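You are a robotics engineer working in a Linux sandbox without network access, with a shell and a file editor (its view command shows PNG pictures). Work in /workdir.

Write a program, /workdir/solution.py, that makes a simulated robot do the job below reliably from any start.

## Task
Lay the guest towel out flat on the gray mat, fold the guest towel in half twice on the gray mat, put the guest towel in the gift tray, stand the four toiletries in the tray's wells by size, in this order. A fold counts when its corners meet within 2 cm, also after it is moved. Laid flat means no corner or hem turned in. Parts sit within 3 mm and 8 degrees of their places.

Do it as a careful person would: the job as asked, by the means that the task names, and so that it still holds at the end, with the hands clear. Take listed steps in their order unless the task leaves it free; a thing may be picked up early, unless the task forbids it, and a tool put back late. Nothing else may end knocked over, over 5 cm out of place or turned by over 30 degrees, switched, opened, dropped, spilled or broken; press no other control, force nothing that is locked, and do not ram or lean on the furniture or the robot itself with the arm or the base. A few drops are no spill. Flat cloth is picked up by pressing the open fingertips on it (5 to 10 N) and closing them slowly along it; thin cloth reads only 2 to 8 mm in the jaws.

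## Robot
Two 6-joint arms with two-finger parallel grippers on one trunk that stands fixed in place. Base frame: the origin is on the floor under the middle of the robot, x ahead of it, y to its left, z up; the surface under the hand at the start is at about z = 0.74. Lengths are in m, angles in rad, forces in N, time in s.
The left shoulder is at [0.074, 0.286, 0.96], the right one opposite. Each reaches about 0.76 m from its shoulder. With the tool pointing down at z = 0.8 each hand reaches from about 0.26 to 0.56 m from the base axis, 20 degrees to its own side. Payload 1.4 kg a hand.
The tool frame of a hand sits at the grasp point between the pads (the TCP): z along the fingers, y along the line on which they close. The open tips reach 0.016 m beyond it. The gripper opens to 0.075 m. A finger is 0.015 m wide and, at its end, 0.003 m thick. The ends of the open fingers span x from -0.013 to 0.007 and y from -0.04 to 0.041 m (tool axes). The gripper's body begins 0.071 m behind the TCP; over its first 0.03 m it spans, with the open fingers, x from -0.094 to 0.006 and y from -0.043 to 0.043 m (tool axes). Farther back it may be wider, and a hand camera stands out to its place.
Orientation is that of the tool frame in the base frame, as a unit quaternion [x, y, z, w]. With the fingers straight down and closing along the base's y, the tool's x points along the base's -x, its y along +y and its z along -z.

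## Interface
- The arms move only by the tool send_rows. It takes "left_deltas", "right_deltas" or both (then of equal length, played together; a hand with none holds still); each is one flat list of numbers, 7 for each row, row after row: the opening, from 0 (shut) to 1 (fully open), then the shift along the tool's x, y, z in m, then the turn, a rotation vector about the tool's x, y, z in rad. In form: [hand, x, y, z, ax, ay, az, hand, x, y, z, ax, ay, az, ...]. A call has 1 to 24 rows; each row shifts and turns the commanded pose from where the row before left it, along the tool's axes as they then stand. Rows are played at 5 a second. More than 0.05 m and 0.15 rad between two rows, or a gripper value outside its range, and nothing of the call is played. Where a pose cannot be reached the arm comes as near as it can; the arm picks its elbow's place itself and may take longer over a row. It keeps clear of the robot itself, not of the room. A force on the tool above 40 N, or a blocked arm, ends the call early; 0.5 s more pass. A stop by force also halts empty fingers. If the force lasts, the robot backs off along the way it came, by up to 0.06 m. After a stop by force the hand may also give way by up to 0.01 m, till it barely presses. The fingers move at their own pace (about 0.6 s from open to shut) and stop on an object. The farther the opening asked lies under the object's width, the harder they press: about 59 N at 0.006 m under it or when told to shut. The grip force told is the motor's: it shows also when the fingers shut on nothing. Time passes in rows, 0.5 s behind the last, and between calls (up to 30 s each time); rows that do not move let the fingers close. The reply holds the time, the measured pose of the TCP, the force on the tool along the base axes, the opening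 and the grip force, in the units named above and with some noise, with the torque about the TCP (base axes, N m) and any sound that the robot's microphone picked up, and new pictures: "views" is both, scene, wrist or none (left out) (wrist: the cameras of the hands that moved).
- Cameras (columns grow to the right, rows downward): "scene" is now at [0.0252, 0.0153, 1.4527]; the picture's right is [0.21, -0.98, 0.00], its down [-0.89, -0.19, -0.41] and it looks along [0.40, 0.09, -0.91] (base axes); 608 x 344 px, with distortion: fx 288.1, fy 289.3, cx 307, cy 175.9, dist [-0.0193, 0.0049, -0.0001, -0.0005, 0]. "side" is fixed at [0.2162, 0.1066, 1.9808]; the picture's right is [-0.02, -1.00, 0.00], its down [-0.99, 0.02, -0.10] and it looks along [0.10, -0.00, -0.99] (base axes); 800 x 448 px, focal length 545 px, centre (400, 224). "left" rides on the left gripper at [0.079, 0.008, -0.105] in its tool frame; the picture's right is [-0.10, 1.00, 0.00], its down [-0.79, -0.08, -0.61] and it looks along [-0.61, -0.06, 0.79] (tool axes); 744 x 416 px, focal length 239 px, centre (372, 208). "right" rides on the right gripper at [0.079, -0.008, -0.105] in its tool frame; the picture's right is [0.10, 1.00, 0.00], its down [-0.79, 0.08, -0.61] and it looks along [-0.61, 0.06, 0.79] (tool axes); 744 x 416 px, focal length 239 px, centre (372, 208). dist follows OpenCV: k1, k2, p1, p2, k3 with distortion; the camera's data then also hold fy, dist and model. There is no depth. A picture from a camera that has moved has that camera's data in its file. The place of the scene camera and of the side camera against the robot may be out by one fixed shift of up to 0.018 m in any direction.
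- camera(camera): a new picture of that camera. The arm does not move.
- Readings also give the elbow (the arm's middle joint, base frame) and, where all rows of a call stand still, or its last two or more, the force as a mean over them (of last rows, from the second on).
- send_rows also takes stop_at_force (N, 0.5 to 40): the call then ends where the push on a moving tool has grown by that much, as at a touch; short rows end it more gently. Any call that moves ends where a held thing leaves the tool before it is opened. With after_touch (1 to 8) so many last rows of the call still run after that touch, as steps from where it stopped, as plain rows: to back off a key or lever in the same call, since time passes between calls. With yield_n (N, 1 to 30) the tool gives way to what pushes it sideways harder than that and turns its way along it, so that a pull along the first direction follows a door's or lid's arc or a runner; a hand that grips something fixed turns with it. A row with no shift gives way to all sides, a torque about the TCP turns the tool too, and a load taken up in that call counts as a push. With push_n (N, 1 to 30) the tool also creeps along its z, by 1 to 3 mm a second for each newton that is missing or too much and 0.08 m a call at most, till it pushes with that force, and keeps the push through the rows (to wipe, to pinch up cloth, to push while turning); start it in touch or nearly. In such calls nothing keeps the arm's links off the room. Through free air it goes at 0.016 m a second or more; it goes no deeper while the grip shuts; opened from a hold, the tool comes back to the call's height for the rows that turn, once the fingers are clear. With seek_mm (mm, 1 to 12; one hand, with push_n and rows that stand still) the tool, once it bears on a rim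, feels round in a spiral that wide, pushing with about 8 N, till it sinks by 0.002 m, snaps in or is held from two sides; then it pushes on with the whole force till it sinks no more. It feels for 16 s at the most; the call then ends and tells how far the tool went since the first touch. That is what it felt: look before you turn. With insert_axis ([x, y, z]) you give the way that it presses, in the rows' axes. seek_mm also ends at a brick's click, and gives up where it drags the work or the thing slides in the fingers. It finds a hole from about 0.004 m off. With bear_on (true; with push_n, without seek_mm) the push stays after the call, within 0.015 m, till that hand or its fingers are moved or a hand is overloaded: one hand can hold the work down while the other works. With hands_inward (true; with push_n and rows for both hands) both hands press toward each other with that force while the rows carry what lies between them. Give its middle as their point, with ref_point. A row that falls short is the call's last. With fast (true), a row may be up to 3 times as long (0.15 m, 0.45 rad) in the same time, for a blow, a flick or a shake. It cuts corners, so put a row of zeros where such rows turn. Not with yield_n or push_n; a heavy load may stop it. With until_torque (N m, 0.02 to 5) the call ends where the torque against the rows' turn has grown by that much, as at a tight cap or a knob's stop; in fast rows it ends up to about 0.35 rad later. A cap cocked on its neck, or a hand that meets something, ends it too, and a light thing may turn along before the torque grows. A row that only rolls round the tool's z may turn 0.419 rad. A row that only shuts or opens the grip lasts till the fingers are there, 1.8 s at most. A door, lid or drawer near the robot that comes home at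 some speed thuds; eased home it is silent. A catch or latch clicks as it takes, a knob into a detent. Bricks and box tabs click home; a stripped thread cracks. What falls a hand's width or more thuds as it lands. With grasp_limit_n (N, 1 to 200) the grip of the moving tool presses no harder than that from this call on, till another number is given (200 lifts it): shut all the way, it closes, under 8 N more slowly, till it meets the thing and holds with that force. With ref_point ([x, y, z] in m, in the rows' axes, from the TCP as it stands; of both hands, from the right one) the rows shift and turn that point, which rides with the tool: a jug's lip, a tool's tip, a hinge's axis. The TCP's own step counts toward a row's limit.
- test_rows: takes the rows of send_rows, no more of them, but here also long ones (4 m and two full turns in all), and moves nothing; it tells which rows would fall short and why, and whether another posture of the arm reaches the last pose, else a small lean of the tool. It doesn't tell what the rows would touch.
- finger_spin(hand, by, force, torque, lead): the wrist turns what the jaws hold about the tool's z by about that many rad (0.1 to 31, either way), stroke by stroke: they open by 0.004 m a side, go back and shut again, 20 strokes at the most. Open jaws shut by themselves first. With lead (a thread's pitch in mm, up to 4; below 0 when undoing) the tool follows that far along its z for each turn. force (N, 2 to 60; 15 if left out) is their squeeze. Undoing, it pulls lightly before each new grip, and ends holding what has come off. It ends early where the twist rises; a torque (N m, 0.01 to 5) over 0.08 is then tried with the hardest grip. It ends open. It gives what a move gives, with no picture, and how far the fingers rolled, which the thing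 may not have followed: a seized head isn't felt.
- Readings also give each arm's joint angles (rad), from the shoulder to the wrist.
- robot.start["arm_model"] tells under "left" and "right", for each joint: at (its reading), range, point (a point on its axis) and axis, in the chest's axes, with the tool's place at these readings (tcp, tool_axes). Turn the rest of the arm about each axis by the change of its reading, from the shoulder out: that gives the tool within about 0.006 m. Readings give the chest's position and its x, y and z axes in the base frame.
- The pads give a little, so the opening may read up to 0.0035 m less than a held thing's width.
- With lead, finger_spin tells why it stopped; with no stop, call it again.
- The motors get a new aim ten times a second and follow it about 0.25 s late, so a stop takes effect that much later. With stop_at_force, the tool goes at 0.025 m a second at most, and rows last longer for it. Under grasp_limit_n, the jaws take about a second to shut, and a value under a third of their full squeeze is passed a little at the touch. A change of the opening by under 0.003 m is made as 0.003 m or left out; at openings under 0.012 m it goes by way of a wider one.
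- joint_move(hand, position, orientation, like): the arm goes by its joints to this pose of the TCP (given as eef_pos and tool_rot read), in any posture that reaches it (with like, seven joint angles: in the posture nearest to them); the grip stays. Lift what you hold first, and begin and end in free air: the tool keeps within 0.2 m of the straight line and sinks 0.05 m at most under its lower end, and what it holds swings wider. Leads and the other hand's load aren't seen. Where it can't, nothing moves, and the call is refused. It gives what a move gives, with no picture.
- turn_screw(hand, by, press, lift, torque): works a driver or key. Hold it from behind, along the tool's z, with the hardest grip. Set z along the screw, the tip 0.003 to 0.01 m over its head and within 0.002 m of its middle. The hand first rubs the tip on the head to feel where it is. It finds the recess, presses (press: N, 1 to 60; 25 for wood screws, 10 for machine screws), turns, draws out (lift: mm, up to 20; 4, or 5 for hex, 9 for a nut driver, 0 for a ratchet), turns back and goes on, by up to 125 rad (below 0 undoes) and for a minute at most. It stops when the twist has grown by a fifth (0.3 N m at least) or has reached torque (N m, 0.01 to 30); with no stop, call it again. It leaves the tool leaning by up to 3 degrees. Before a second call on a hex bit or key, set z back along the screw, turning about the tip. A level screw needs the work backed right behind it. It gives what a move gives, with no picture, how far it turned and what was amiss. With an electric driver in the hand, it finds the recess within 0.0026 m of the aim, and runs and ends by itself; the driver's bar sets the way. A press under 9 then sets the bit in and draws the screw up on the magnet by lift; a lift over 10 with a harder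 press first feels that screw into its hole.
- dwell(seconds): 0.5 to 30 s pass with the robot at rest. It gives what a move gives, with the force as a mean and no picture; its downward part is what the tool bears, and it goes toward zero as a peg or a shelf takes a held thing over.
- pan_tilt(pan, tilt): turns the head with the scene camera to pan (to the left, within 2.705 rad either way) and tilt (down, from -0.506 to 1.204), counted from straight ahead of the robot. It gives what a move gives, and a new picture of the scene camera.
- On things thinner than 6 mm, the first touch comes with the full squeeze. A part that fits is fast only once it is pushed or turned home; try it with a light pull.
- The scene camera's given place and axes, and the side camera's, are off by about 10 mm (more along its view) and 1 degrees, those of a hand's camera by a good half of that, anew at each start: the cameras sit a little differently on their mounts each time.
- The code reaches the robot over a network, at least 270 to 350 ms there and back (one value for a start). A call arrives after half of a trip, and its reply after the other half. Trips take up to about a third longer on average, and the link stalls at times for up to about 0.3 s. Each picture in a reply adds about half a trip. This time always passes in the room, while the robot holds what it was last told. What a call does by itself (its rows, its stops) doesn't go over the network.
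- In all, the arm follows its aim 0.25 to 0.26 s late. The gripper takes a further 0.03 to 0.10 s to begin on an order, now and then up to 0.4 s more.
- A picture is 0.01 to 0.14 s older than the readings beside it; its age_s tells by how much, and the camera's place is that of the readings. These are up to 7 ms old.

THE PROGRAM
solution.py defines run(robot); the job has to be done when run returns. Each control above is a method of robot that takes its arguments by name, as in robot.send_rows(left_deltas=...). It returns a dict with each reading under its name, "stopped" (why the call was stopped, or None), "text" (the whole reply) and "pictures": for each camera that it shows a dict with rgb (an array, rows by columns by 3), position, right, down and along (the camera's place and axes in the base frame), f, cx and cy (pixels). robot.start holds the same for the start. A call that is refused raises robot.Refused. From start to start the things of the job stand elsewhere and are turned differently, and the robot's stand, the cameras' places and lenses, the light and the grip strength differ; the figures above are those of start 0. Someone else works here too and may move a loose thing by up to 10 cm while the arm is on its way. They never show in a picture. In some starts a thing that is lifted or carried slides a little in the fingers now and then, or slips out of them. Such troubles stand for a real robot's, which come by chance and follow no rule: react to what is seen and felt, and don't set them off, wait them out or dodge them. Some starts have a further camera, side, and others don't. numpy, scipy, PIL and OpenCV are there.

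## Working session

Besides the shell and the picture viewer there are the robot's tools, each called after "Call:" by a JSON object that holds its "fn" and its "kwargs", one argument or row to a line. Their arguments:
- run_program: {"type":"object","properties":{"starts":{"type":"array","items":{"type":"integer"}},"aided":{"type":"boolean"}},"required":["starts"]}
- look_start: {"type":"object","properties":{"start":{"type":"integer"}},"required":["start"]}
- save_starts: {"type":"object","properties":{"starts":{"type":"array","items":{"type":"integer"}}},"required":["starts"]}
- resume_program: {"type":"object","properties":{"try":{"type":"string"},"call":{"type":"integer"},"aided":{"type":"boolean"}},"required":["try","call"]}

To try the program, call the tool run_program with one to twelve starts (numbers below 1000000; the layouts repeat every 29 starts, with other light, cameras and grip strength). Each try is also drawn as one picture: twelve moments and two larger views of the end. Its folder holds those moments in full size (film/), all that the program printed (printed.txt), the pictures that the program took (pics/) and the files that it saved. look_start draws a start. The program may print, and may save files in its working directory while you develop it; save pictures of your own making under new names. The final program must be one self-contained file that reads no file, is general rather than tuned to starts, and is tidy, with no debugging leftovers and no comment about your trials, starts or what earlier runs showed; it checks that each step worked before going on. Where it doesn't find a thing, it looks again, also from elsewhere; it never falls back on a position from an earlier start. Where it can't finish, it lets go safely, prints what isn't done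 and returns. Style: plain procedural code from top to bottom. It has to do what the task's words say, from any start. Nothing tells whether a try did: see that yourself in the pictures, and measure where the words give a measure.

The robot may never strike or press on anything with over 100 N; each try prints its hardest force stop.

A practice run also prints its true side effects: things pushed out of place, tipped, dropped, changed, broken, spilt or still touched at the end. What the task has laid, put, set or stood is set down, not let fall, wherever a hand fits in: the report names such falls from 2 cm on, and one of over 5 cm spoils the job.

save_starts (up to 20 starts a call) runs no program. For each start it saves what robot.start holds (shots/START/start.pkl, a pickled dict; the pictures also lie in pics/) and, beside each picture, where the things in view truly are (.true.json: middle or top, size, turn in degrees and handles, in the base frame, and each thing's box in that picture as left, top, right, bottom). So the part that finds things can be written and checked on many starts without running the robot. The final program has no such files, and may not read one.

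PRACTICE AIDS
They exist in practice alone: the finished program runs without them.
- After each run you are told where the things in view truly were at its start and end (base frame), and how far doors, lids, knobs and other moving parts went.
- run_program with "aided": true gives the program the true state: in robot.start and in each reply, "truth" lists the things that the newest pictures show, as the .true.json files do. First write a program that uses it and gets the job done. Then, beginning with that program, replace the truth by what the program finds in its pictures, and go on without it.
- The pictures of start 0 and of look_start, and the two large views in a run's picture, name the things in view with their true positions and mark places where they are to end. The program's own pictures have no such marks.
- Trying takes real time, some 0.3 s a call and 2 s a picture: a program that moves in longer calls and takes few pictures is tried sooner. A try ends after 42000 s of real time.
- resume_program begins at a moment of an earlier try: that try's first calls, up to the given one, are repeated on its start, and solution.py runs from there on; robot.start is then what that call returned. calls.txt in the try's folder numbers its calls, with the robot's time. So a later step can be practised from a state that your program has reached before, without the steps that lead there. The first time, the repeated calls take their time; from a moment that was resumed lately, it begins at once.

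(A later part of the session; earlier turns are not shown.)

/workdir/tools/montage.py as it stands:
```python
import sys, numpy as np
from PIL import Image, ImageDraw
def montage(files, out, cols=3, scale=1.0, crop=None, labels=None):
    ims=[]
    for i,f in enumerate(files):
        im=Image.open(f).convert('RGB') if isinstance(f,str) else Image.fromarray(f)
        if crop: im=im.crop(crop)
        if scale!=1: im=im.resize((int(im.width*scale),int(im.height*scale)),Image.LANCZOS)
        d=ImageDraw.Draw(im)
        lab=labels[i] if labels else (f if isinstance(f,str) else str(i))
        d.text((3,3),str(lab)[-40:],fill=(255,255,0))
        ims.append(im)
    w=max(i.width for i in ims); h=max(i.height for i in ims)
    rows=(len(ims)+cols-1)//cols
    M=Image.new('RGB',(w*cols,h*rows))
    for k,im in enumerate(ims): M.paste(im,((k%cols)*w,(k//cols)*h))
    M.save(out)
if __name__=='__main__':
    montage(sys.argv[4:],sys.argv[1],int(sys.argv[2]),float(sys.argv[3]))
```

```bash
cd /workdir; cat src/c_see.py src/d_survey.py
```

```text
# ---------------------------------------------------------------- cameras

LIGHT, WARM, TRAY = range(3)
FINGER = np.array([[0.007, 0, 0.016], [-0.007, 0, 0.016], [0.007, 0.003, 0.016], [-0.007, 0.003, 0.016],
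                   [0.003, 0.009, -0.007], [0.014, 0, -0.066], [0.01, 0.024, -0.066],
                   [-0.06, 0, -0.058], [-0.05, 0.024, -0.066]])
NEAR_TIP = np.array([0.007, 0.0, 0.015])


def picture(name, reply=None):
    """A picture with its camera's data, as the robot tells them."""
    reply = reply or state["reply"]
    shown = reply["pictures"][name]
    view = dict(name=name, rgb=shown["rgb"], dist=shown.get("dist"),
                f=np.array([shown["f"], shown.get("fy", shown["f"])]), c=np.array([shown["cx"], shown["cy"]]) - 0.5)
    p, R = np.array(shown["position"], float), np.column_stack([shown["right"], shown["down"], shown["along"]])
    if name in HANDS:
        tool_p, tool_R = view["reading"] = reading(name, reply)
        view.update(lines=joint_lines(name, tool_p, tool_R), jaw=reply[name + "_grip_width"])
        p, R = tool_R.T @ (p - tool_p), tool_R.T @ R
    view["told"] = p, R
    return placed(view)


def placed(view, error=None):
    """The picture with its camera put where it really is."""
    name, (p, R) = view["name"], view["told"]
    if name not in HANDS:
        error = state["head"] if error is None else error
        return {**view, "p": p + error[3:], "R": turn(error[:3]) @ R}
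    error = state["error"][name] if error is None else error
    tool_p, tool_R = true_pose(name, *view["reading"], error, view["lines"])
    askew = turn(error[10:])
    p = NEAR_TIP + askew @ (p + state["mount"][name] - NEAR_TIP)
    return {**view, "p": tool_p + tool_R @ p, "R": tool_R @ askew @ R, "tool": (tool_p, tool_R)}


def nudged(view, change):
    """The picture with its camera, and its hand, turned about the camera and shifted."""
    askew = turn(change[:3])
    moved = {**view, "p": view["p"] + change[3:], "R": askew @ view["R"]}
    if "tool" in view:
        moved["tool"] = moved["p"] + askew @ (view["tool"][0] - view["p"]), askew @ view["tool"][1]
    return moved


def look(name):
    """A new picture, with its colours worked out."""
    state["reply"] = {**state["reply"], **state["robot"].camera(camera=name)}
    return seen(name)


def seen(name, reply=None):
    return with_colours(picture(name, reply))


def distort(view, xy):
    if view["dist"] is None:
        return xy
    k1, k2, p1, p2, k3 = view["dist"]
    x, y = xy[..., 0], xy[..., 1]
    r = np.minimum(x * x + y * y, 4.0)
    gain = 1 + r * (k1 + r * (k2 + r * k3))
    return np.stack([x * gain + 2 * p1 * x * y + p2 * (r + 2 * x * x),
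                     y * gain + 2 * p2 * x * y + p1 * (r + 2 * y * y)], -1)


def project(view, points):
    local = (np.asarray(points) - view["p"]) @ view["R"]
    return distort(view, local[..., :2] / np.maximum(local[..., 2:], 1e-3)) * view["f"] + view["c"]


def rays(view, pixels):
    shown = (np.asarray(pixels, float) - view["c"]) / view["f"]
    xy = shown
    for _ in range(4):
        xy = xy + shown - distort(view, xy)
    return np.concatenate([xy, np.ones_like(xy[..., :1])], -1) @ view["R"].T


def on_level(view, pixels, z):
    d = rays(view, pixels)
    return view["p"] + d * (z - view["p"][2]) / np.minimum(d[..., 2:], -1e-3)


def sample(image, pixels, outside=0.0):
    """The image's values at these pixels (any leading shape)."""
    return ndimage.map_coordinates(image, [pixels[..., 1], pixels[..., 0]], output=np.float32, order=1, cval=outside)


def covered(view, points):
    """The pixels that the hull of these points covers."""
    mask = np.zeros(view["rgb"].shape[:2], np.uint8)
    pixels = np.round(np.clip(project(view, points), -5000, 5000)).astype(np.int32)
    cv2.fillConvexPoly(mask, cv2.convexHull(pixels.reshape(-1, 2)), 1)
    return mask > 0


def grown(mask, pixels):
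    disc = cv2.getStructuringElement(cv2.MORPH_ELLIPSE, (2 * abs(pixels) + 1,) * 2)
    return (cv2.dilate if pixels > 0 else cv2.erode)(mask.astype(np.uint8), disc) > 0


def finger_points(jaw, side):
    return (FINGER + [0, jaw / 2, 0]) * [1, side, 1]


def ramp(value, low, high):
    return np.clip((value - low) / (high - low), 0, 1)


def with_colours(view):
    """Add lightness, red and yellow tint (zero on the mat), and what the camera's own hand hides."""
    level = np.log(cv2.GaussianBlur(view["rgb"].astype(np.float32), (0, 0), 0.7) + 6)
    light, red, yellow = level.mean(2), level[..., 0] - level[..., 1], level[..., 1] - level[..., 2]
    gray = (np.hypot(red, yellow) < 0.17) & (light >= np.median(light))
    guess = (np.median(red[gray]), np.median(yellow[gray])) if gray.any() else (0.0, 0.0)
    cast = state["cast"].get(view["name"], guess)
    red, yellow = red - cast[0], yellow - cast[1]
    hidden = np.zeros(light.shape, bool)
    if view["name"] in HANDS:
        p, R = view["tool"]
        body = np.array([[0.006, y, z] for y in (-0.05, 0.05) for z in (-0.058, -0.11)])
        for part in (finger_points(view["jaw"], 1), finger_points(view["jaw"], -1), body):
            hidden |= covered(view, p + part @ R.T)
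        hidden = grown(hidden, 4)
    brown = ramp(red, 0.06, 0.16) * ramp(1.1 * red - yellow, -0.02, 0.06) * ramp(yellow, -0.02, 0.04)
    maps = [light, 1.5 * np.clip(yellow, 0, 0.6), cv2.GaussianBlur(brown, (0, 0), 0.7)]
    return {**view, "light": light, "red": red, "yellow": yellow, "cast": cast, "hidden": hidden, "maps": maps}


def fingertip_pixels(rgb):
    value = cv2.GaussianBlur(rgb.astype(np.float32), (0, 0), 0.7).max(2)
    tips = []
    for x0, x1 in ((255, 365), (380, 490)):
        part = value[130:260, x0:x1]
        dark, light = np.percentile(part, [8, 80])
        labels, _ = ndimage.label(part < dark + min(0.45 * (light - dark), 35))
        foot = labels[-1][labels[-1] > 0]
        if not len(foot):
            return None
        ys, xs = np.nonzero(labels == np.bincount(foot).argmax())
        if ys.min() < 4:
            return None
        x = xs[ys <= ys.min() + 2].mean()
        line = ys.min() + np.linspace(-4, 4, 81)
        column = ndimage.map_coordinates(part, [line, np.full(81, x)], order=1)
        tips.append((x + x0, line[np.argmax(column < (column[0] + column[-1]) / 2)] + 130))
    return np.array(tips)


def mount_error(view):
    """How far a hand camera sits off its told place, as the open fingertips show it, or None."""
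    pixels = fingertip_pixels(view["rgb"])
    if pixels is None:
        return None
    p, R = view["told"]
    d = rays({**view, "R": R}, pixels)
    span = np.array([0.0, view["jaw"] + 0.0032, 0.0])
    depth = np.linalg.lstsq(np.column_stack([-d[0], d[1]]), span, rcond=None)[0]
    error = NEAR_TIP - p - depth @ d / 2
    return error if length(depth[1] * d[1] - depth[0] * d[0] - span) < 0.002 and length(error) < 0.035 else None


# ---------------------------------------------------------------- fitting outlines

def edge(points, tangents, falling, channel, shown=True):
    """Points of an outline; the picture's channel falls across it toward `falling`."""
    rows = np.zeros((len(points), 11))
    rows[:, :3], rows[:, 3:6], rows[:, 6:9], rows[:, 9], rows[:, 10] = points, tangents, falling, channel, shown
    return rows


def straight_edge(a, b, falling, channel, shown=True, count=24):
    return edge(a + np.outer(np.linspace(0.03, 0.97, count), b - a), unit(b - a), falling, channel, shown)


def find_edges(view, rows, window):
    """Look across an outline for the picture's edges: pixels, normals, offsets, trust and whether in view."""
    pixels = project(view, rows[:, :3])
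    normals = unit(left_of(project(view, rows[:, :3] + 1e-3 * rows[:, 3:6]) - pixels))
    normals *= np.sign(((project(view, rows[:, :3] + 1e-3 * rows[:, 6:9]) - pixels) * normals).sum(1))[:, None]
    along = np.arange(-window - 3, window + 3.1, 0.5)
    track = pixels[:, None] + normals[:, None] * along[:, None]
    blocked = sample(view["hidden"], track, 1.0) > 0
    profile = np.zeros(blocked.shape, np.float32)
    for channel in np.unique(rows[:, 9]).astype(int):
        profile[rows[:, 9] == channel] = sample(view["maps"][channel], track[rows[:, 9] == channel])
    blur = 1.5 + window / 8
    fall = -2.5 * blur * ndimage.gaussian_filter1d(profile, blur, axis=1, order=1)
    fall[ndimage.maximum_filter1d(blocked, int(5 * blur), axis=1)] = 0
    score = np.minimum(fall, 0.5 + 0.1 * fall) * np.exp(-0.7 * (along / window) ** 2)
    score[(fall < np.roll(fall, 1, 1)) | (fall < np.roll(fall, -1, 1))] = -1
    best = np.argmax(score[:, 4:-4], 1) + 4
    before, peak, after = (fall[np.arange(len(rows)), best + k] for k in (-1, 0, 1))
    offsets = along[best] + np.clip(0.25 * (before - after) / np.minimum(before - 2 * peak + after, -1e-6), -1, 1)
    in_view = rows[:, 10] * ~blocked[:, len(along) // 2] * ((rows[:, :3] - view["p"]) @ view["R"][:, 2] > 0.03)
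    return pixels, normals, offsets, ramp(peak, 0.08, 0.3) * in_view, in_view


def fit_outlines(sights, x, spread, windows, centre=None):
    """Fit parameters to pictures. A sight is (outline, indices it depends on); outline(x) gives (view, edge rows).

    Returns the parameters, and for each sight how many points are in view and how many lie on an edge."""
    x = np.array(x, float)
    centre = x.copy() if centre is None else centre
    for window in windows:
        slopes, offsets, trust, counts = [], [], [], []
        for outline, used in sights:
            view, rows = outline(x)
            pixels, normals, offset, weight, in_view = find_edges(view, rows, window)
            slope = np.zeros((len(rows), len(x)))
            for k in used:
                near_view, near_rows = outline(x + 1e-5 * (np.arange(len(x)) == k))
                slope[:, k] = ((project(near_view, near_rows[:, :3]) - pixels) * normals).sum(1) / 1e-5
            slopes.append(slope * (weight > 0)[:, None])
            offsets.append(offset)
            trust.append(weight)
            counts.append((in_view.sum(), (weight * (np.abs(offset) < 1.5)).sum()))
        J, offset, weight = np.vstack(slopes), np.concatenate(offsets), np.concatenate(trust)
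        prior = np.diag((max(window / 2, 1.5) / np.asarray(spread)) ** 2)
        change = np.zeros(len(x))
        for scale in (1.0, 0.6, 0.4, 0.3):
            w = weight / (1 + ((offset - J @ change) / (scale * window)) ** 2) ** 2
            change = np.linalg.solve(J.T @ (J * w[:, None]) + prior, J.T @ (w * offset) - prior @ (x - centre))
        x += change
    return x, np.array(counts)


# ---------------------------------------------------------------- the table

MAT, MAT_TOP = np.array([0.2, 0.45]), 0.7413
PARK = {"left": (np.array([0.09, 0.55, 0.98]), tool_axes(1.4)), "right": (np.array([0.26, -0.48, 0.98]), tool_axes(-0.4))}
TOUR = {"left": [(0.40, 0.30, 0.98, 0.0, 0.45), (0.33, 0.10, 0.94, -1.6, 0.0), (0.25, 0.50, 0.92, -0.6, 0.0),
                 (0.38, 0.46, 0.94, 1.8, 0.25)],
        "right": [(0.36, -0.33, 0.98, 0.0, 0.45), (0.33, -0.28, 0.94, 1.4, 0.0), (0.26, 0.04, 0.93, 0.2, 0.2),
                  (0.38, 0.10, 0.94, 2.2, 0.55)]}
ARM_SPREAD = np.array([0.012, 0.012, 0.012, 0.06, 0.05, 0.06, 0.03, 0.004, 0.007, 0.005, 0.01, 0.01, 0.01])
PLAY = np.array([0.005] * 3 + [0.001] * 3)
HEAD_SPREAD = np.array([0.015] * 3 + [0.015] * 3)


def plan_grid(cell, low=(0.0, -0.6), high=(0.9, 1.0)):
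    return np.stack(np.meshgrid(np.arange(low[0], high[0], cell), np.arange(low[1], high[1], cell), indexing="ij"), -1)


def in_frame(points, pose):
    """Points in the frame of something that lies at pose (x, y, heading)."""
    d = np.asarray(points)[..., :2] - pose[:2]
    return np.stack([d @ ray(pose[2]), d @ left_of(ray(pose[2]))], -1)


def from_frame(points, pose):
    points = np.asarray(points, float)
    return pose[:2] + points[..., :1] * ray(pose[2]) + points[..., 1:2] * left_of(ray(pose[2]))


def box_distance(local, half):
    d = np.abs(local) - half
    return length(np.maximum(d, 0)) + np.minimum(d.max(-1), 0)


def best_match(layers, grid, pattern, size, angles):
    """The pose at which a pattern (weights for each layer, by place in its own frame) fits best, and its score."""
    cell = grid[1, 0, 0] - grid[0, 0, 0]
    span = np.arange(-int(size / cell), int(size / cell) + 1) * cell
    local = np.stack(np.meshgrid(span, span, indexing="ij"), -1)
    best = -np.inf, None
    for angle in angles:
        weights = pattern(in_frame(local, np.array([0.0, 0.0, angle])))
        score = sum(cv2.filter2D(layer, -1, w.astype(np.float32), borderType=cv2.BORDER_CONSTANT)
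                    for layer, w in zip(layers, weights))
        if score.max() > best[0]:
            best = score.max(), np.append(grid[np.unravel_index(score.argmax(), score.shape)], angle)
    return best[1], best[0]


def share(mask):
    return mask / max(mask.sum(), 1)


def find_mat(view):
    grid = plan_grid(0.008)
    wood = sample(ramp(view["yellow"], 0.15, 0.3), project(view, at(grid, TABLE)))

    def pattern(local):
        d = box_distance(local, MAT)
        return [share((d > 0) & (d < 0.024)) - 0.5 * share((d < 0) & (d > -0.024)) - 2 * share(d < 0)]
    pose, score = best_match([wood], grid, pattern, 0.55, np.radians(np.arange(-20, 21, 2)))
    return pose if score > 0.25 else None


def rectangle_edges(pose, half, z, channel, inward, count=24):
    corners = at(from_frame(half * np.array([[1, 1], [-1, 1], [-1, -1], [1, -1]]), pose), z)
    return np.vstack([straight_edge(a, b, at(left_of(unit(b - a)), 0.0) * inward, channel, count=count)
                      for a, b in zip(corners, np.roll(corners, -1, 0))])


def calibrate(views, mat):
    """Fit the mat's place and the errors of both arms and of all cameras to the mat's edges."""
    slots = {"scene": np.arange(3, 9), "left": np.arange(9, 22), "right": np.arange(22, 35)}
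    home = {h: reading(h, state["robot"].start) for h in HANDS}
    home_lines = {h: joint_lines(h, *home[h]) for h in HANDS}

    def error_of(name, x):
        error = x[slots[name]]
        if name in HANDS:
            error[7:10] += home[name][0] + error[7:10] - true_pose(name, *home[name], error, home_lines[name])[0]
        return error

    def sights(with_tray):
        found = []
        for k, view in enumerate(views):
            own = 38 + 6 * k + np.arange(6)
            used = np.concatenate([np.arange(3), slots[view["name"]], own, [35, 36, 37]])
            bright = np.percentile(view["light"][view["yellow"] > np.percentile(view["yellow"], 85)], 75)
            shaded = view["hidden"] | (view["light"] < bright - 0.6) | (view["maps"][TRAY] > 0.7)

            def posed(x, view=view, own=own):
                return nudged(placed(view, error_of(view["name"], x)), x[own] * (view["name"] in HANDS))
            found.append((lambda x, posed=posed, shaded=shaded: (
                {**posed(x), "hidden": shaded}, rectangle_edges(x[:3], MAT, MAT_TOP, WARM, 1, 50)), used))
            if with_tray:
                found.append((lambda x, posed=posed, eye=posed(x)["p"]: (posed(x), tray_edges(x[35:38], eye)[::2]), used))
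        return found
    spread = np.concatenate([[0.03] * 3, HEAD_SPREAD, ARM_SPREAD, ARM_SPREAD, [0.03] * 3, *[PLAY] * len(views)])
    x = np.append(mat, np.zeros(len(spread) - 3))
    centre = x.copy()
    x, counts = fit_outlines(sights(False), x, spread, (40, 28, 18, 11, 7, 4))
    state["mat"] = x[:3]
    tray = find_tray(placed(views[0], error_of("scene", x)))
    if tray is not None:
        x[35:38] = centre[35:38] = tray
        x = fit_outlines(sights(True), x, spread, (5, 4, 3), centre)[0]
    state['slack']=x[38:].reshape(-1,6); state['caltray']=x[35:38]
    names = np.array([view["name"] for view in views])
    if any(counts[names == name, 1].sum() < 0.3 * counts[names == name, 0].sum() for name in slots):
        return False
    state.update(mat=x[:3], head=error_of("scene", x), error={h: error_of(h, x) for h in HANDS})
    state["aim"] = {h: true_pose(h, *state["sent"][h]) for h in HANDS}
    state["counts"] = counts
    for name in slots:
        tints = []
        for view in (placed(view) for view in views if view["name"] == name):
            pixels = project(view, at(from_frame(plan_grid(0.02, -MAT + 0.03, MAT - 0.03), x[:3]), TABLE))
            free = (sample(view["hidden"], pixels, 1.0) == 0) & (sample(view["light"], pixels) > 4.3)
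            tint = np.column_stack([sample(view["red"], pixels[free]), sample(view["yellow"], pixels[free])])
            tints.append(tint[length(tint) < 0.15] + view["cast"])
        if len(np.vstack(tints)) > 20:
            state["cast"][name] = tuple(np.median(np.vstack(tints), 0))
    return True


def survey():
    """Show the mat to all cameras, and learn from its edges how arms and cameras really stand."""
    state["robot"].pan_tilt(pan=0.3, tilt=1.1)
    replies = []
    for stops in zip(*TOUR.values()):
        paths = {h: [step(stop[:3], tool_axes(stop[3], stop[4], bearing(h, stop)), JAW), step()]
                 for h, stop in zip(TOUR, stops)}
        replies.append(move(paths, speed=0.1, views="wrist"))
    scene = seen("scene", move({h: [step(*PARK[h])] for h in HANDS}, speed=0.1, views="scene"))
    views = [scene]
    for hand in HANDS:
        lightest = np.max([reply["pictures"][hand]["rgb"] for reply in replies], 0)
        error = mount_error({**picture(hand, replies[0]), "rgb": lightest})
        if error is None:
            return False
        state["mount"][hand] = error
        views += [seen(hand, reply) for reply in replies]
    mat = find_mat(scene)
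    return mat is not None and calibrate(views, mat)
```

```bash
cd /workdir; cat src/e_tray.py src/dev.py src/x1.py; cat tools/env.py
```

```text
# ---------------------------------------------------------------- the tray

TRAY_HALF = np.array([0.127, 0.12])
BOARD_HALF = np.array([0.165, 0.135])
WALL, BOARD_TOP, FLOOR, STRIP_TOP, RIM = 0.005, 0.75, 0.7565, 0.769, 0.774
STRIP, WELL_LINE = 0.0507, 0.0862
WELLS = {"pot": (0.0818, 0.026), "vial": (0.0199, 0.0153), "tube": (-0.0381, 0.0193), "balm": (-0.092, 0.0113)}


def tray_edges(pose, seen_from, rough=False):
    """The tray's outline; its frame's x runs from the towel's compartment to the wells."""
    local = in_frame(seen_from, pose)
    rows = []
    for n in np.array([[1.0, 0, 0], [-1, 0, 0], [0, 1, 0], [0, -1, 0]]):
        t = at(left_of(n), 0.0)
        out, half = np.abs(n[:2]) @ TRAY_HALF, np.abs(t[:2]) @ TRAY_HALF
        beyond = local @ n[:2] - out
        a, b = n * out - t * half, n * out + t * half
        if rough:
            z = BOARD_TOP if beyond > 0 else RIM
            rows.append(straight_edge(a + UP * z, b + UP * z, n, TRAY))
            continue
        rows.append(straight_edge(a + UP * RIM, b + UP * RIM, n, LIGHT if beyond > 0 else TRAY, not 0 < beyond < 0.03))
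        a, b = n * (out - WALL) - t * (half - WALL), n * (out - WALL) + t * (half - WALL)
        a[0], b[0] = min(a[0], STRIP), min(b[0], STRIP)
        shown = local @ n[:2] < a @ n - 0.03
        rows.append(straight_edge(at(a, STRIP_TOP if n[0] > 0 else RIM), at(b, STRIP_TOP if n[0] > 0 else RIM), -n, LIGHT, shown))
        rows.append(straight_edge(at(a, FLOOR), at(b, FLOOR), n, LIGHT, shown))
    for along, radius in () if rough else WELLS.values():
        centre = np.array([WELL_LINE, along])
        n = at(ray(heading(centre - local) + np.linspace(-1.1, 1.1, 14)), 0.0)
        slant = length(centre - local) / (seen_from[2] - RIM)
        rows.append(edge(at(centre, STRIP_TOP) + n * radius, at(left_of(n), 0.0), -n, LIGHT, slant > 0.2))
        rows.append(edge(at(centre, FLOOR) + n * radius, at(left_of(n), 0.0), n, LIGHT, 0.2 < slant < 80 * radius)[3:-3])
    rows = np.vstack(rows)
    rows[:, :9] = (rows[:, :9].reshape(-1, 3) @ turn(UP * pose[2]).T).reshape(-1, 9)
    rows[:, :2] += pose[:2]
    return rows


def fit_tray(view, pose, windows=(4, 3, 2), spread=(0.02, 0.02, 0.1)):
    pose, counts = fit_outlines([(lambda x: (view, tray_edges(x, view["p"])), range(3))], pose, spread, windows)
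    return pose, counts[0]


def find_tray(view):
    grid = plan_grid(0.006, (0.1, -0.5), (0.85, 0.8))
    brown = sample(view["maps"][TRAY], project(view, at(grid, RIM - 0.005)))
    brown *= box_distance(in_frame(grid, state["mat"]), MAT) < 0.12

    def pattern(local):
        d = box_distance(local, TRAY_HALF)
        return [0.5 * share(d < 0) + 0.5 * share((d < 0) & (d > -0.02)) - share((d > 0) & (d < 0.02))]
    rough, score = best_match([brown], grid, pattern, 0.2, np.radians(np.arange(0, 90, 3)))
    if score < 0.4:
        return None
    fits = [fit_tray(view, rough + [0, 0, k * np.pi / 2], (6, 4, 3, 2)) for k in range(4)]
    pose, counts = max(fits, key=lambda fit: fit[1][1] / max(fit[1][0], 1))
    state['tray_scores']=[round(f[1][1]/f[1][0],2) for f in fits]
    return pose if counts[1] > 0.3 * counts[0] else None


def find_board(view, tray):
    grid = plan_grid(0.005, (0.05, -0.5), (0.85, 0.8))
    pixels = project(view, at(grid, BOARD_TOP))
    light = sample(view["light"], pixels)
    on_mat = box_distance(in_frame(grid, state["mat"]), MAT) < 0
    bright = np.percentile(light[on_mat], 75)
    dark = ramp(bright - light, 0.3, 0.55) - 0.5
    dark *= (box_distance(in_frame(grid, tray), TRAY_HALF) > 0.01) & (box_distance(in_frame(grid, state["mat"]), MAT) < 0.02)

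    def pattern(local):
        d = box_distance(local, BOARD_HALF)
        return [share((d < 0) & (d > -0.03)) + share(d < 0) - share((d > 0) & (d < 0.015))]
    pose, score = best_match([dark.astype(np.float32)], grid, pattern, 0.24, state["mat"][2] + np.radians(np.arange(-15, 16, 3)))
    return pose if score > 0.15 else None


# ---- DEV
import os, pickle, time as _time
np.set_printoptions(precision=4,suppress=True,linewidth=200)
def startno(): return int(os.getcwd().split('start')[-1].split('_')[0])
def log(*a):
    with open('log.txt','a') as f: print(f"[{state['reply']['time_s']:.0f}]" if state else '',*a,file=f)
class Spy:
    def __init__(s,robot):
        s.r=robot; s.start=robot.start; s.Refused=robot.Refused; s.seen=set(os.listdir('pics')); s.n=0; s.t0=_time.time(); s.truth=robot.start.get('truth')
        s.rec('start',{},robot.start,sorted(f for f in s.seen if f.endswith('png')))
    def rec(s,name,kw,r,files):
        d={k:v for k,v in r.items() if k!='pictures'}
        d['pictures']={c:{k:v for k,v in p.items() if k!='rgb'} for c,p in (r.get('pictures') or {}).items()}
        with open('trace.pkl','ab') as f: pickle.dump(dict(n=s.n,call=name,kw=kw,reply=d,files=files,real=_time.time()-s.t0,aim=dict(state.get('aim',{})),mount=dict(state.get('mount',{}))),f)
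    def __getattr__(s,name):
        fn=getattr(s.r,name)
        def call(**kw):
            r=fn(**kw); s.n+=1
            now=set(os.listdir('pics')); files=sorted(f for f in now-s.seen if f.endswith('png')); s.seen=now
            s.rec(name,kw,r,files)
            if r.get('truth'): s.truth=r['truth']
            hs=[h for h in HANDS if h+'_deltas' in kw]
            with open('log.txt','a') as f:
                print(f"  #{s.n} t={r.get('time_s')} real={_time.time()-s.t0:.0f} {name}",{k:(len(v)//7 if 'deltas' in k else v) for k,v in kw.items()},
                  *[f"{h[0]} {r[h+'_eef_pos']} F{r[h+'_ft_force']} w{r[h+'_grip_width']} g{r[h+'_finger_force']}" for h in hs if h+'_eef_pos' in r],(r.get('stopped') or '')[:70],files,file=f)
            return r
        return call
def true_thing(name):
    t=state['robot'].truth
    if not t: return None
    for th in (t if isinstance(t,list) else t['things']):
        if th['name']==name and 'centre' in th: return th
def tw(tag=''):
    T=true_thing('guest towel')
    if T is None: log(tag,'no towel'); return state.get('T')
    c=np.array(T['own_corners']); state['T']=c
    log(tag,'TOWEL',c.tolist(),'open',T['lies_open'],'top',T['top_z'],'edges',np.round(np.linalg.norm(c-np.roll(c,-1,0),axis=1),3),'diag',np.round(np.linalg.norm(c[:2]-c[2:],axis=1),3))
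    return c

def cloth_mask(rgb):
    a=cv2.GaussianBlur(rgb.astype(np.float32),(0,0),0.8)+4
    r,g,b=a[...,0],a[...,1],a[...,2]
    return (np.log(b/g)>0.17)&(np.log(r/g)>0.0)&(b>r*1.05)
def lean(hand,tip,yaw,level=False,margin=0.12,least=0.0):
    az=heading(tip[:2]-arm_base(hand))
    toward=az
    if level: toward=yaw if np.cos(yaw-az)>0 else yaw+np.pi
    best=None
    for t in np.radians(np.arange(least,85,2.5)):
        R=tool_axes(yaw,t,toward); m=reach_margin(hand,tip-R[:,2]*TIP,R)
        if m>margin: return R
        if best is None or m>best[0]: best=m,R
    log('no reach',hand,tip,yaw,best[0]); return best[1]
def tipstep(hand,tip,yaw,jaw=None,rows=1,**k):
    tip=np.array(tip,float);R=lean(hand,tip,yaw,**k); return step(tip-R[:,2]*TIP,R,jaw,rows)
def near_yaw(hand,p,closing):
    az=heading(p[:2]-arm_base(hand)); return az+wrap(closing-np.pi/2-az,np.pi)
def find_corner(view,guess,out,z=0.745):
    m=cloth_mask(view['rgb']);ys,xs=np.nonzero(m)
    P=on_level(view,np.c_[xs,ys],z)[:,:2]-guess
    ok=np.linalg.norm(P,axis=1)<0.03
    if not ok.any(): return guess
    P=P[ok]; return guess+P[np.argmax(P@out)]
def pinch2(jobs,push=6,nclose=5):
    # jobs: hand -> (corner xy, outward, offset xy, closing heading, jaw, servo)
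    yaws={h:near_yaw(h,j[0]+j[2],j[3]) for h,j in jobs.items()}
    paths={}
    for h,j in jobs.items():
        p=j[0]+j[2]; R=lean(h,at(p,0.742),yaws[h],level=True)
        paths[h]=[tipstep(h,at(p,0.87),yaws[h],JAW),step(at(p+R[:2,0]*0.015,0.795)-R[:,2]*TIP,R,JAW),step(rows=1)]
    move(paths,speed=0.06,views='wrist')
    paths={};down={}
    for h,j in jobs.items():
        c=find_corner(camera(h),j[0],j[1]) if j[5] else j[0]
        log('servo',h,j[0],'->',c)
        p=c+j[2]; R=state['aim'][h][1]
        paths[h]=[step(at(p,0.765)-R[:,2]*TIP,R,j[4],2)]
        down[h]=at(p,0.728)-R[:,2]*TIP
    move(paths)
    for h in jobs:
        e=state['aim'][h][0]-measured(h)[0]; e[2]=0
        move({h:[step(down[h]+e*0.7)]},stop_at_force=4)
    for h,j in jobs.items():
        state['jaw'][h]=j[4]
        p0=state['aim'][h][0]
        r=move({h:[step(rows=2)]+[step(p0+UP*1e-4*(k%2),jaw=j[4]*(1-k/nclose)) for k in range(1,nclose+1)]},push_n=push)
        state['jaw'][h]=0
    move({h:[step(state['aim'][h][0]+UP*0.03,jaw=0.0,rows=2)] for h in jobs},views='wrist')
    log('held',{h:grip_width(h) for h in jobs})
    return yaws
PARK={'left':(np.array([0.15,0.58,0.98]),tool_axes(1.2)),'right':(np.array([0.30,-0.22,0.98]),tool_axes(0.4))}
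def let_go(hands,tag):
    move({h:[step(jaw=0.03,rows=1),step(state['aim'][h][0]+UP*0.05-state['aim'][h][1][:,2]*0.02,rows=2)] for h in hands},views='wrist')
    way={h:[step(at(state['aim'][h][0][:2]*0.7+0.3*arm_base(h),0.93)),step(*PARK[h],JAW)] for h in hands}
    move(way,speed=0.09,views='scene')
    return tw(tag)
def start_up(robot):
    robot=Spy(robot); begin(robot); tw('start')
    robot.pan_tilt(pan=0.55,tilt=1.05)
    move({'left':[step([0.40,0.30,0.98],tool_axes(0,0.45,0),JAW)],'right':[step([0.36,-0.33,0.98],tool_axes(0,0.45,0),JAW)]},speed=0.09,views='wrist')
    log('mount',[calibrate_mount(h) for h in HANDS],state['mount'])
    return robot
def calib(robot):
    rng=np.random.default_rng(startno())
    c=np.array(true_thing('gift tray')['centre']) if true_thing('gift tray') else np.array([0.42,-0.03,0.76])
    for h in ('right','left'):
        o='left' if h=='right' else 'right'
        move({o:[step([0.30,0.40*SIDE[o],0.98],tool_axes(0))]},speed=0.09)
        for k in range(12):
            for _ in range(200):
                p=np.array([c[0]+rng.uniform(-0.16,0.08),c[1]+rng.uniform(-0.15,0.15),rng.uniform(0.87,0.97) if k%2 else 0.86])
                az=heading(p[:2]-arm_base(h)); yaw=az+rng.uniform(-1.5,1.5)
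                R=tool_axes(yaw,rng.choice([0,0,0.25]),az)
                look=p-R[:,0]*0.05
                if reach_margin(h,p,R)>0.1 and np.linalg.norm(look[:2]-c[:2])<0.13 and np.linalg.norm(turn_vector(R.T@state['aim'][h][1]))<1.6: break
            move({h:[step(p,R),step(rows=1)]},speed=0.09,views='both' if k%4==0 else 'wrist')
        move({h:[step([0.30,0.40*SIDE[h],0.98],tool_axes(0))]},speed=0.09,views='both')
    robot.pan_tilt(pan=0.0,tilt=1.1)
def run(robot):
    n=startno(); robot=start_up(robot)
    if n%29 not in (0,7,9): return calib(robot)
    v={0:0,7:1,9:2}[n%29]+3*(n//29)
    log('variant',v)
    c=state['T']; L,W=0.35,0.24; xn,yr=0.24,0.10
    out=unit([-1,-0.1]); 
    y=pinch2({'left':(c[2,:2],out,-out*0.02,heading(out)+np.pi/2,0.04,True)})['left']
    goal=np.array([0.27,0.10]); y2=y+wrap(heading([-0.3,-1])-heading(out))*0.7
    y2=min(y2,0.9)
    move({'left':[tipstep('left',[0.29,0.24,0.82],y),tipstep('left',[*goal+[0,0.04],0.79],y2),tipstep('left',[*goal,0.752],y2)]},speed=0.035,views='wrist')
    c=let_go(['left'],'C moved')
    oc=unit(c[2,:2]-c[[0,1,3],:2].mean(0)); ob=unit([-0.8,-0.6])
    ys=pinch2({'left':(c[1,:2],ob,-ob*0.02,heading(ob)+np.pi/2,0.04,True),'right':(c[2,:2],oc,-oc*0.02,heading(oc)+np.pi/2,0.04,True)})
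    far_first=v%2==1
    x0=xn+W+0.02 if far_first else xn-0.02
    span={'right':yr+0.015,'left':yr+L-0.015}
    yaws={'left':ys['left'],'right':ys['right']}
    if far_first: yaws['right']=0.0
    def both(x,z,rows=1,spread=0): return {h:tipstep(h,[x,span[h]+spread*SIDE[h],z],yaws[h],rows=rows) for h in HANDS}
    def play(legs,**k): return move({h:[l[h] for l in legs] for h in HANDS},**k)
    play([both(0.30,0.90,spread=-0.03),both(0.33,1.03),both(0.33,1.03,rows=3)],views='both'); tw('hung')
    if far_first: legs=[both(x0,1.01),both(x0,1.01,rows=2),both(x0-0.04,0.96),both(xn+0.08,0.81),both(xn+0.015,0.755)]
    else: legs=[both(x0,1.01),both(x0,1.01,rows=2),both(x0+0.04,0.96),both(xn+W-0.08,0.81),both(xn+W-0.015,0.755)]
    play(legs,speed=0.03,views='both'); tw('laid')
    c=let_go(HANDS,'released')
    if true_thing('guest towel')['lies_open']<0.8: return
    P=c[:,:2]; mid=P.mean(0)
    def corner(sx,sy): return P[np.argmax((P-mid)@np.array([sx/W,sy/L]))]
    nl,nr,fl,fr=corner(-1,1),corner(-1,-1),corner(1,1),corner(1,-1)
    if v<6:
        style=v//2
        jobs={}
        for h,q in(('left',nl),('right',nr)):
            o=unit([-1,SIDE[h]])
            if style==0: jobs[h]=(q,o,np.array([0.008,-0.018*SIDE[h]]),0.0,0.04,True)
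            if style==1: jobs[h]=(q,o,-o*0.02,heading(o)+np.pi/2,0.04,True)
            if style==2: jobs[h]=(q,o,np.array([0.018,-0.008*SIDE[h]]),np.pi/2,0.04,True)
        ys=pinch2(jobs)
        legs=[]
        for t,z in((0.1,0.79),(0.3,0.83),(0.55,0.84),(0.8,0.81),(1,0.765)):
            legs.append({h:tipstep(h,at(a+(b-a)*t+[0.012*(1-2*t),-0.015*SIDE[h]],z),ys[h]) for h,a,b in(('left',nl,fl),('right',nr,fr))})
        play(legs,speed=0.03,views='both'); tw('folded')
        c=let_go(HANDS,'fold1')
        a=(fl+(fl+nl)/2)/2; b=(fr+(fr+nr)/2)/2
    else:
        a=(nl+fl)/2; b=(nr+fr)/2
    u=unit(b-a); style=v%3
    off=u*(0.008 if style!=1 else 0.018)
    y=pinch2({'left':(a,-u,off,heading(u)+(np.pi/2 if style==1 else 0),0.05,False)})['left']
    H=0.07 if style==2 else 0.12
    move({'left':[tipstep('left',at(a+(b-a)*t,z),y) for t,z in((0.1,0.75+H*0.6),(0.3,0.75+H),(0.6,0.75+H),(0.85,0.75+H*0.6),(0.96,0.77))]},speed=0.03,views='both'); tw('folded')
    c=let_go(['left'],'fold2')
import sys,os,glob,pickle,json,numpy as np
sys.path.insert(0,'/workdir/tools')
from PIL import Image
from montage import montage
import viz
def load_src(*names,g=None):
    for n in names: exec(compile(open(f'/workdir/src/{n}.py').read(),n,'exec'),g)
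def trace(run):
    out=[]
    with open(f'/workdir/runs/{run}/trace.pkl','rb') as f:
        while True:
            try: out.append(pickle.load(f))
            except EOFError: break
    return out
def full_reply(run,e):
    r=dict(e['reply']); r['pictures']={c:dict(p) for c,p in r['pictures'].items()}
    for c in list(r['pictures']):
        f=[x for x in e['files'] if x.endswith(f'_{c}.png')]
        if f: r['pictures'][c]['rgb']=np.array(Image.open(f'/workdir/runs/{run}/pics/{f[-1]}').convert('RGB')); r['pictures'][c]['file']=f[-1]
        else: del r['pictures'][c]
    return r
def things(reply):
    t=reply.get('truth') or []
    return {th['name']+('_top' if 'top' in th else ''):th for th in (t if isinstance(t,list) else t['things'])}
np.set_printoptions(precision=4,suppress=True,linewidth=200)
def draw_edges(g,view,rows,window=3,im=None):
    import cv2
    im=view['rgb'].copy() if im is None else im
    px,n,off,w,inv=g['find_edges'](view,rows,window)
    for p,o,ww,i in zip(px,off,w,inv):
        if i>0: cv2.circle(im,tuple(p.round().astype(int)),1,(0,255,0) if ww>0.3 and abs(o)<1.5 else (255,255,0) if ww>0.3 else (255,0,0),-1)
    return im
```

View /workdir/start0/pics/000_scene.png

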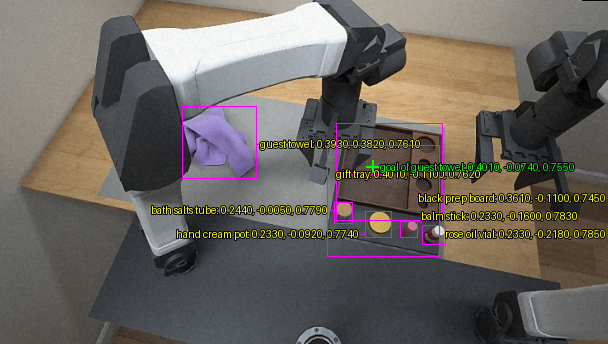

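View /workdir/start0/pics/000_side.png

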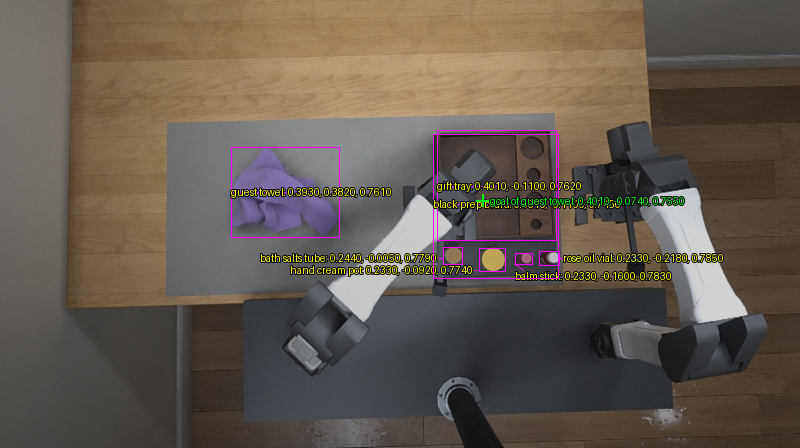

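```bash
cd /workdir; cat tools/viz.py tools/montage.py tools/fake.py; ls runs/005_start0 runs/005_start0/pics | head -80; cat shots/0/pics/*scene.true.json | head -60
```

```text
import numpy as np, json, cv2, pickle, glob
from PIL import Image
def loadpic(f):
    d=json.load(open(f[:-4]+'.json')); d={k:(np.array(v) if isinstance(v,list) else v) for k,v in d.items()}
    d['rgb']=np.array(Image.open(f).convert('RGB')); return d
def truth(i):
    T={}
    for c in ['scene','left','right','side']:
        try: t=json.load(open(f'/workdir/shots/{i%29}/pics/000_{c}.true.json'))
        except: continue
        for th in t['things']: T[th['name']+('_top' if 'top' in th else '')]=th
    return T
def proj(pic,P):
    P=np.atleast_2d(P)-pic['position']
    x=P@pic['right'];y=P@pic['down'];z=P@pic['along']
    z=np.where(z<1e-3,np.nan,z)
    x=x/z;y=y/z
    if 'dist' in pic:
        k1,k2,p1,p2,k3=pic['dist'];r=x*x+y*y;g=1+k1*r+k2*r*r+k3*r**3
        x,y=x*g+2*p1*x*y+p2*(r+2*x*x),y*g+p1*(r+2*y*y)+2*p2*x*y
    return np.c_[x*pic['f']+pic['cx'],y*pic.get('fy',pic['f'])+pic['cy']]
def rect(c,size,yaw,z):
    a=np.radians(yaw);u=np.array([np.cos(a),np.sin(a),0]);v=np.array([-np.sin(a),np.cos(a),0])
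    c=np.array([c[0],c[1],z]);k=[c+u*size[0]/2*i+v*size[1]/2*j for i,j in[(1,1),(1,-1),(-1,-1),(-1,1),(1,1)]]
    return np.concatenate([np.linspace(k[i],k[i+1],30) for i in range(4)])
def line(im,uv,col,s=1):
    for a,b in zip(uv[:-1],uv[1:]):
        if np.isfinite(a).all() and np.isfinite(b).all() and abs(a).max()<3000 and abs(b).max()<3000:
            cv2.line(im,tuple(np.round(((a+.5)*s-.5)*16).astype(int)),tuple(np.round(((b+.5)*s-.5)*16).astype(int)),col,1,cv2.LINE_AA,4)
def overlay(pic,T):
    im=pic['rgb'].copy()
    m=T['gray mat_top'];line(im,proj(pic,rect(m['top'],m['size'],m['yaw'],0.74)),(255,0,0))
    m=T['gift tray'];line(im,proj(pic,rect(m['centre'],m['size'],m['yaw'],0.774)),(0,255,0))
    for k in ['hand cream pot','bath salts tube','rose oil vial','balm stick']:
        t=T[k];a=np.linspace(0,6.3,30)
        line(im,proj(pic,np.c_[t['centre'][0]+np.cos(a)*t['size'][0]/2,t['centre'][1]+np.sin(a)*t['size'][0]/2,a*0+t['foot_top_z'][1]]),(0,255,255))
    return im
import sys, numpy as np
from PIL import Image, ImageDraw
def montage(files, out, cols=3, scale=1.0, crop=None, labels=None):
    ims=[]
    for i,f in enumerate(files):
        im=Image.open(f).convert('RGB') if isinstance(f,str) else Image.fromarray(f)
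        if crop: im=im.crop(crop)
        if scale!=1: im=im.resize((int(im.width*scale),int(im.height*scale)),Image.LANCZOS)
        d=ImageDraw.Draw(im)
        lab=labels[i] if labels else (f if isinstance(f,str) else str(i))
        d.text((3,3),str(lab)[-40:],fill=(255,255,0))
        ims.append(im)
    w=max(i.width for i in ims); h=max(i.height for i in ims)
    rows=(len(ims)+cols-1)//cols
    M=Image.new('RGB',(w*cols,h*rows))
    for k,im in enumerate(ims): M.paste(im,((k%cols)*w,(k//cols)*h))
    M.save(out)
if __name__=='__main__':
    montage(sys.argv[4:],sys.argv[1],int(sys.argv[2]),float(sys.argv[3]))
import sys,pickle,numpy as np,os,json,importlib.util
from scipy.spatial.transform import Rotation as Rot
class Fake:
    class Refused(Exception): pass
    def __init__(s,n,mod):
        s.start=pickle.load(open(f'/workdir/shots/{n%29}/start.pkl','rb')); s.m=mod
        s.start['truth']=json.load(open(f'/workdir/shots/{n%29}/pics/000_side.true.json'))['things']
        s.r=dict(s.start); s.k=0
    def pan_tilt(s,**k): return dict(s.r)
    def camera(s,**k): return dict(s.r)
    def send_rows(s,**k):
        r=dict(s.r); lim=3 if k.get('fast') else 1; s.k+=1
        for h in('left','right'):
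            if h+'_deltas' not in k: continue
            p=np.array(r[h+'_eef_pos']);R=Rot.from_quat(r[h+'_tool_rot']).as_matrix()
            rows=np.array(k[h+'_deltas']).reshape(-1,7); assert 1<=len(rows)<=24
            bad=9
            for row in rows:
                assert np.linalg.norm(row[1:4])<=0.05*lim+1e-9 and np.linalg.norm(row[4:])<=0.15*lim+1e-9
                p=p+R@row[1:4];R=R@Rot.from_rotvec(row[4:]).as_matrix()
                bad=min(bad,s.m.reach_margin(h,p,R))
            if bad<0: print('call',s.k,h,'margin',round(float(bad),3),p.round(3))
            if 'stop_at_force' in k: p[2]=max(p[2],0.757); r['stopped']='force'
            else: r['stopped']=None
            r[h+'_eef_pos']=p.tolist();r[h+'_tool_rot']=Rot.from_matrix(R).as_quat().tolist();r[h+'_grip_width']=max(0.005,row[0]*0.075)
        r['time_s']+=len(rows)*0.2+0.9
        if s.k>=int(os.environ.get('FLAT',99)):
            t=[dict(x) for x in r['truth']];t[0]['own_corners']=[[0.24,0.45,0.743],[0.48,0.45,0.743],[0.48,0.1,0.743],[0.24,0.1,0.743]];t[0]['lies_open']=1;r['truth']=t
        elif s.k>=8:
            t=[dict(x) for x in r['truth']];t[0]['own_corners']=[list(x) for x in t[0]['own_corners']];t[0]['own_corners'][2]=[0.27,0.08,0.743];r['truth']=t
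        s.r=r; return r
for n in map(int,sys.argv[1:]):
    d=f'/workdir/tmp/fake_start{n}'; os.system(f'rm -rf {d}; mkdir -p {d}/pics'); os.chdir(d)
    sp=importlib.util.spec_from_file_location('sol','/workdir/solution.py');m=importlib.util.module_from_spec(sp);sp.loader.exec_module(m)
    f=Fake(n,m); m.run(f); print(n,'ok',f.r['time_s'],f.k); os.system('grep "no reach" log.txt')
runs/005_start0:
calls.txt
film
film.png
log.txt
pics
printed.txt
solution.py
trace.pkl

runs/005_start0/pics:
000_left.json
000_left.png
000_right.json
000_right.png
000_scene.json
000_scene.png
000_side.json
000_side.png
001_scene.json
001_scene.png
002_left.json
002_left.png
002_right.json
002_right.png
003_left.json
003_left.png
009_left.json
009_left.png
010_left.json
010_left.png
011_left.json
011_left.png
013_scene.json
013_scene.png
014_left.json
014_left.png
014_right.json
014_right.png
022_left.json
022_left.png
022_right.json
022_right.png
023_left.json
023_left.png
023_right.json
023_right.png
023_scene.json
023_scene.png
024_left.json
024_left.png
024_right.json
024_right.png
024_scene.json
024_scene.png
025_left.json
025_left.png
025_right.json
025_right.png
026_scene.json
026_scene.png
027_left.json
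027_left.png
027_right.json
027_right.png
035_left.json
035_left.png
035_right.json
035_right.png
036_left.json
036_left.png
036_right.json
036_right.png
036_scene.json
036_scene.png
037_left.json
037_left.png
037_right.json
037_right.png
038_scene.json
{"time_s": 0.0, "things": [{"name": "guest towel", "centre": [0.393, 0.382, 0.761], "corners": [[0.294, 0.279, 0.743], [0.34, 0.248, 0.747], [0.505, 0.407, 0.75], [0.326, 0.487, 0.763]], "top_z": 0.799, "own_corners": [[0.353, 0.488, 0.743], [0.325, 0.331, 0.743], [0.294, 0.279, 0.743], [0.407, 0.476, 0.787]], "lies_open": 0.31, "box": [182, 106, 256, 178]}, {"name": "gray mat", "top": [0.371, 0.19, 0.74], "size": [0.89, 0.39], "yaw": -90.0}, {"name": "gift tray", "top": [0.401, -0.074, 0.755], "size": [0.17, 0.23], "yaw": -90.0}, {"name": "gift tray", "centre": [0.401, -0.11, 0.762], "size": [0.254, 0.24, 0.024], "yaw": -90.0, "tilt": 0, "foot_top_z": [0.75, 0.774], "box": [336, 123, 442, 220]}, {"name": "hand cream pot", "centre": [0.233, -0.092, 0.774], "size": [0.051, 0.051, 0.047], "yaw": -90.0, "tilt": 0, "foot_top_z": [0.75, 0.797], "box": [365, 211, 391, 237]}, {"name": "rose oil vial", "centre": [0.233, -0.218, 0.785], "size": [0.029, 0.029, 0.07], "yaw": -90.0, "tilt": 0, "foot_top_z": [0.75, 0.82], "box": [422, 225, 445, 244]}, {"name": "bath salts tube", "centre": [0.244, -0.005, 0.779], "size": [0.037, 0.037, 0.058], "yaw": 74.0, "tilt": 0, "foot_top_z": [0.75, 0.808], "box": [334, 202, 352, 223]}, {"name": "balm stick", "centre": [0.233, -0.16, 0.783], "size": [0.022, 0.022, 0.066], "yaw": -90.0, "tilt": 0, "foot_top_z": [0.75, 0.816], "box": [400, 221, 417, 237]}, {"name": "black prep board", "centre": [0.361, -0.11, 0.745], "size": [0.27, 0.33, 0.01], "yaw": -90.0, "tilt": 0, "foot_top_z": [0.74, 0.75], "box":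 [327, 145, 439, 256]}]}
```

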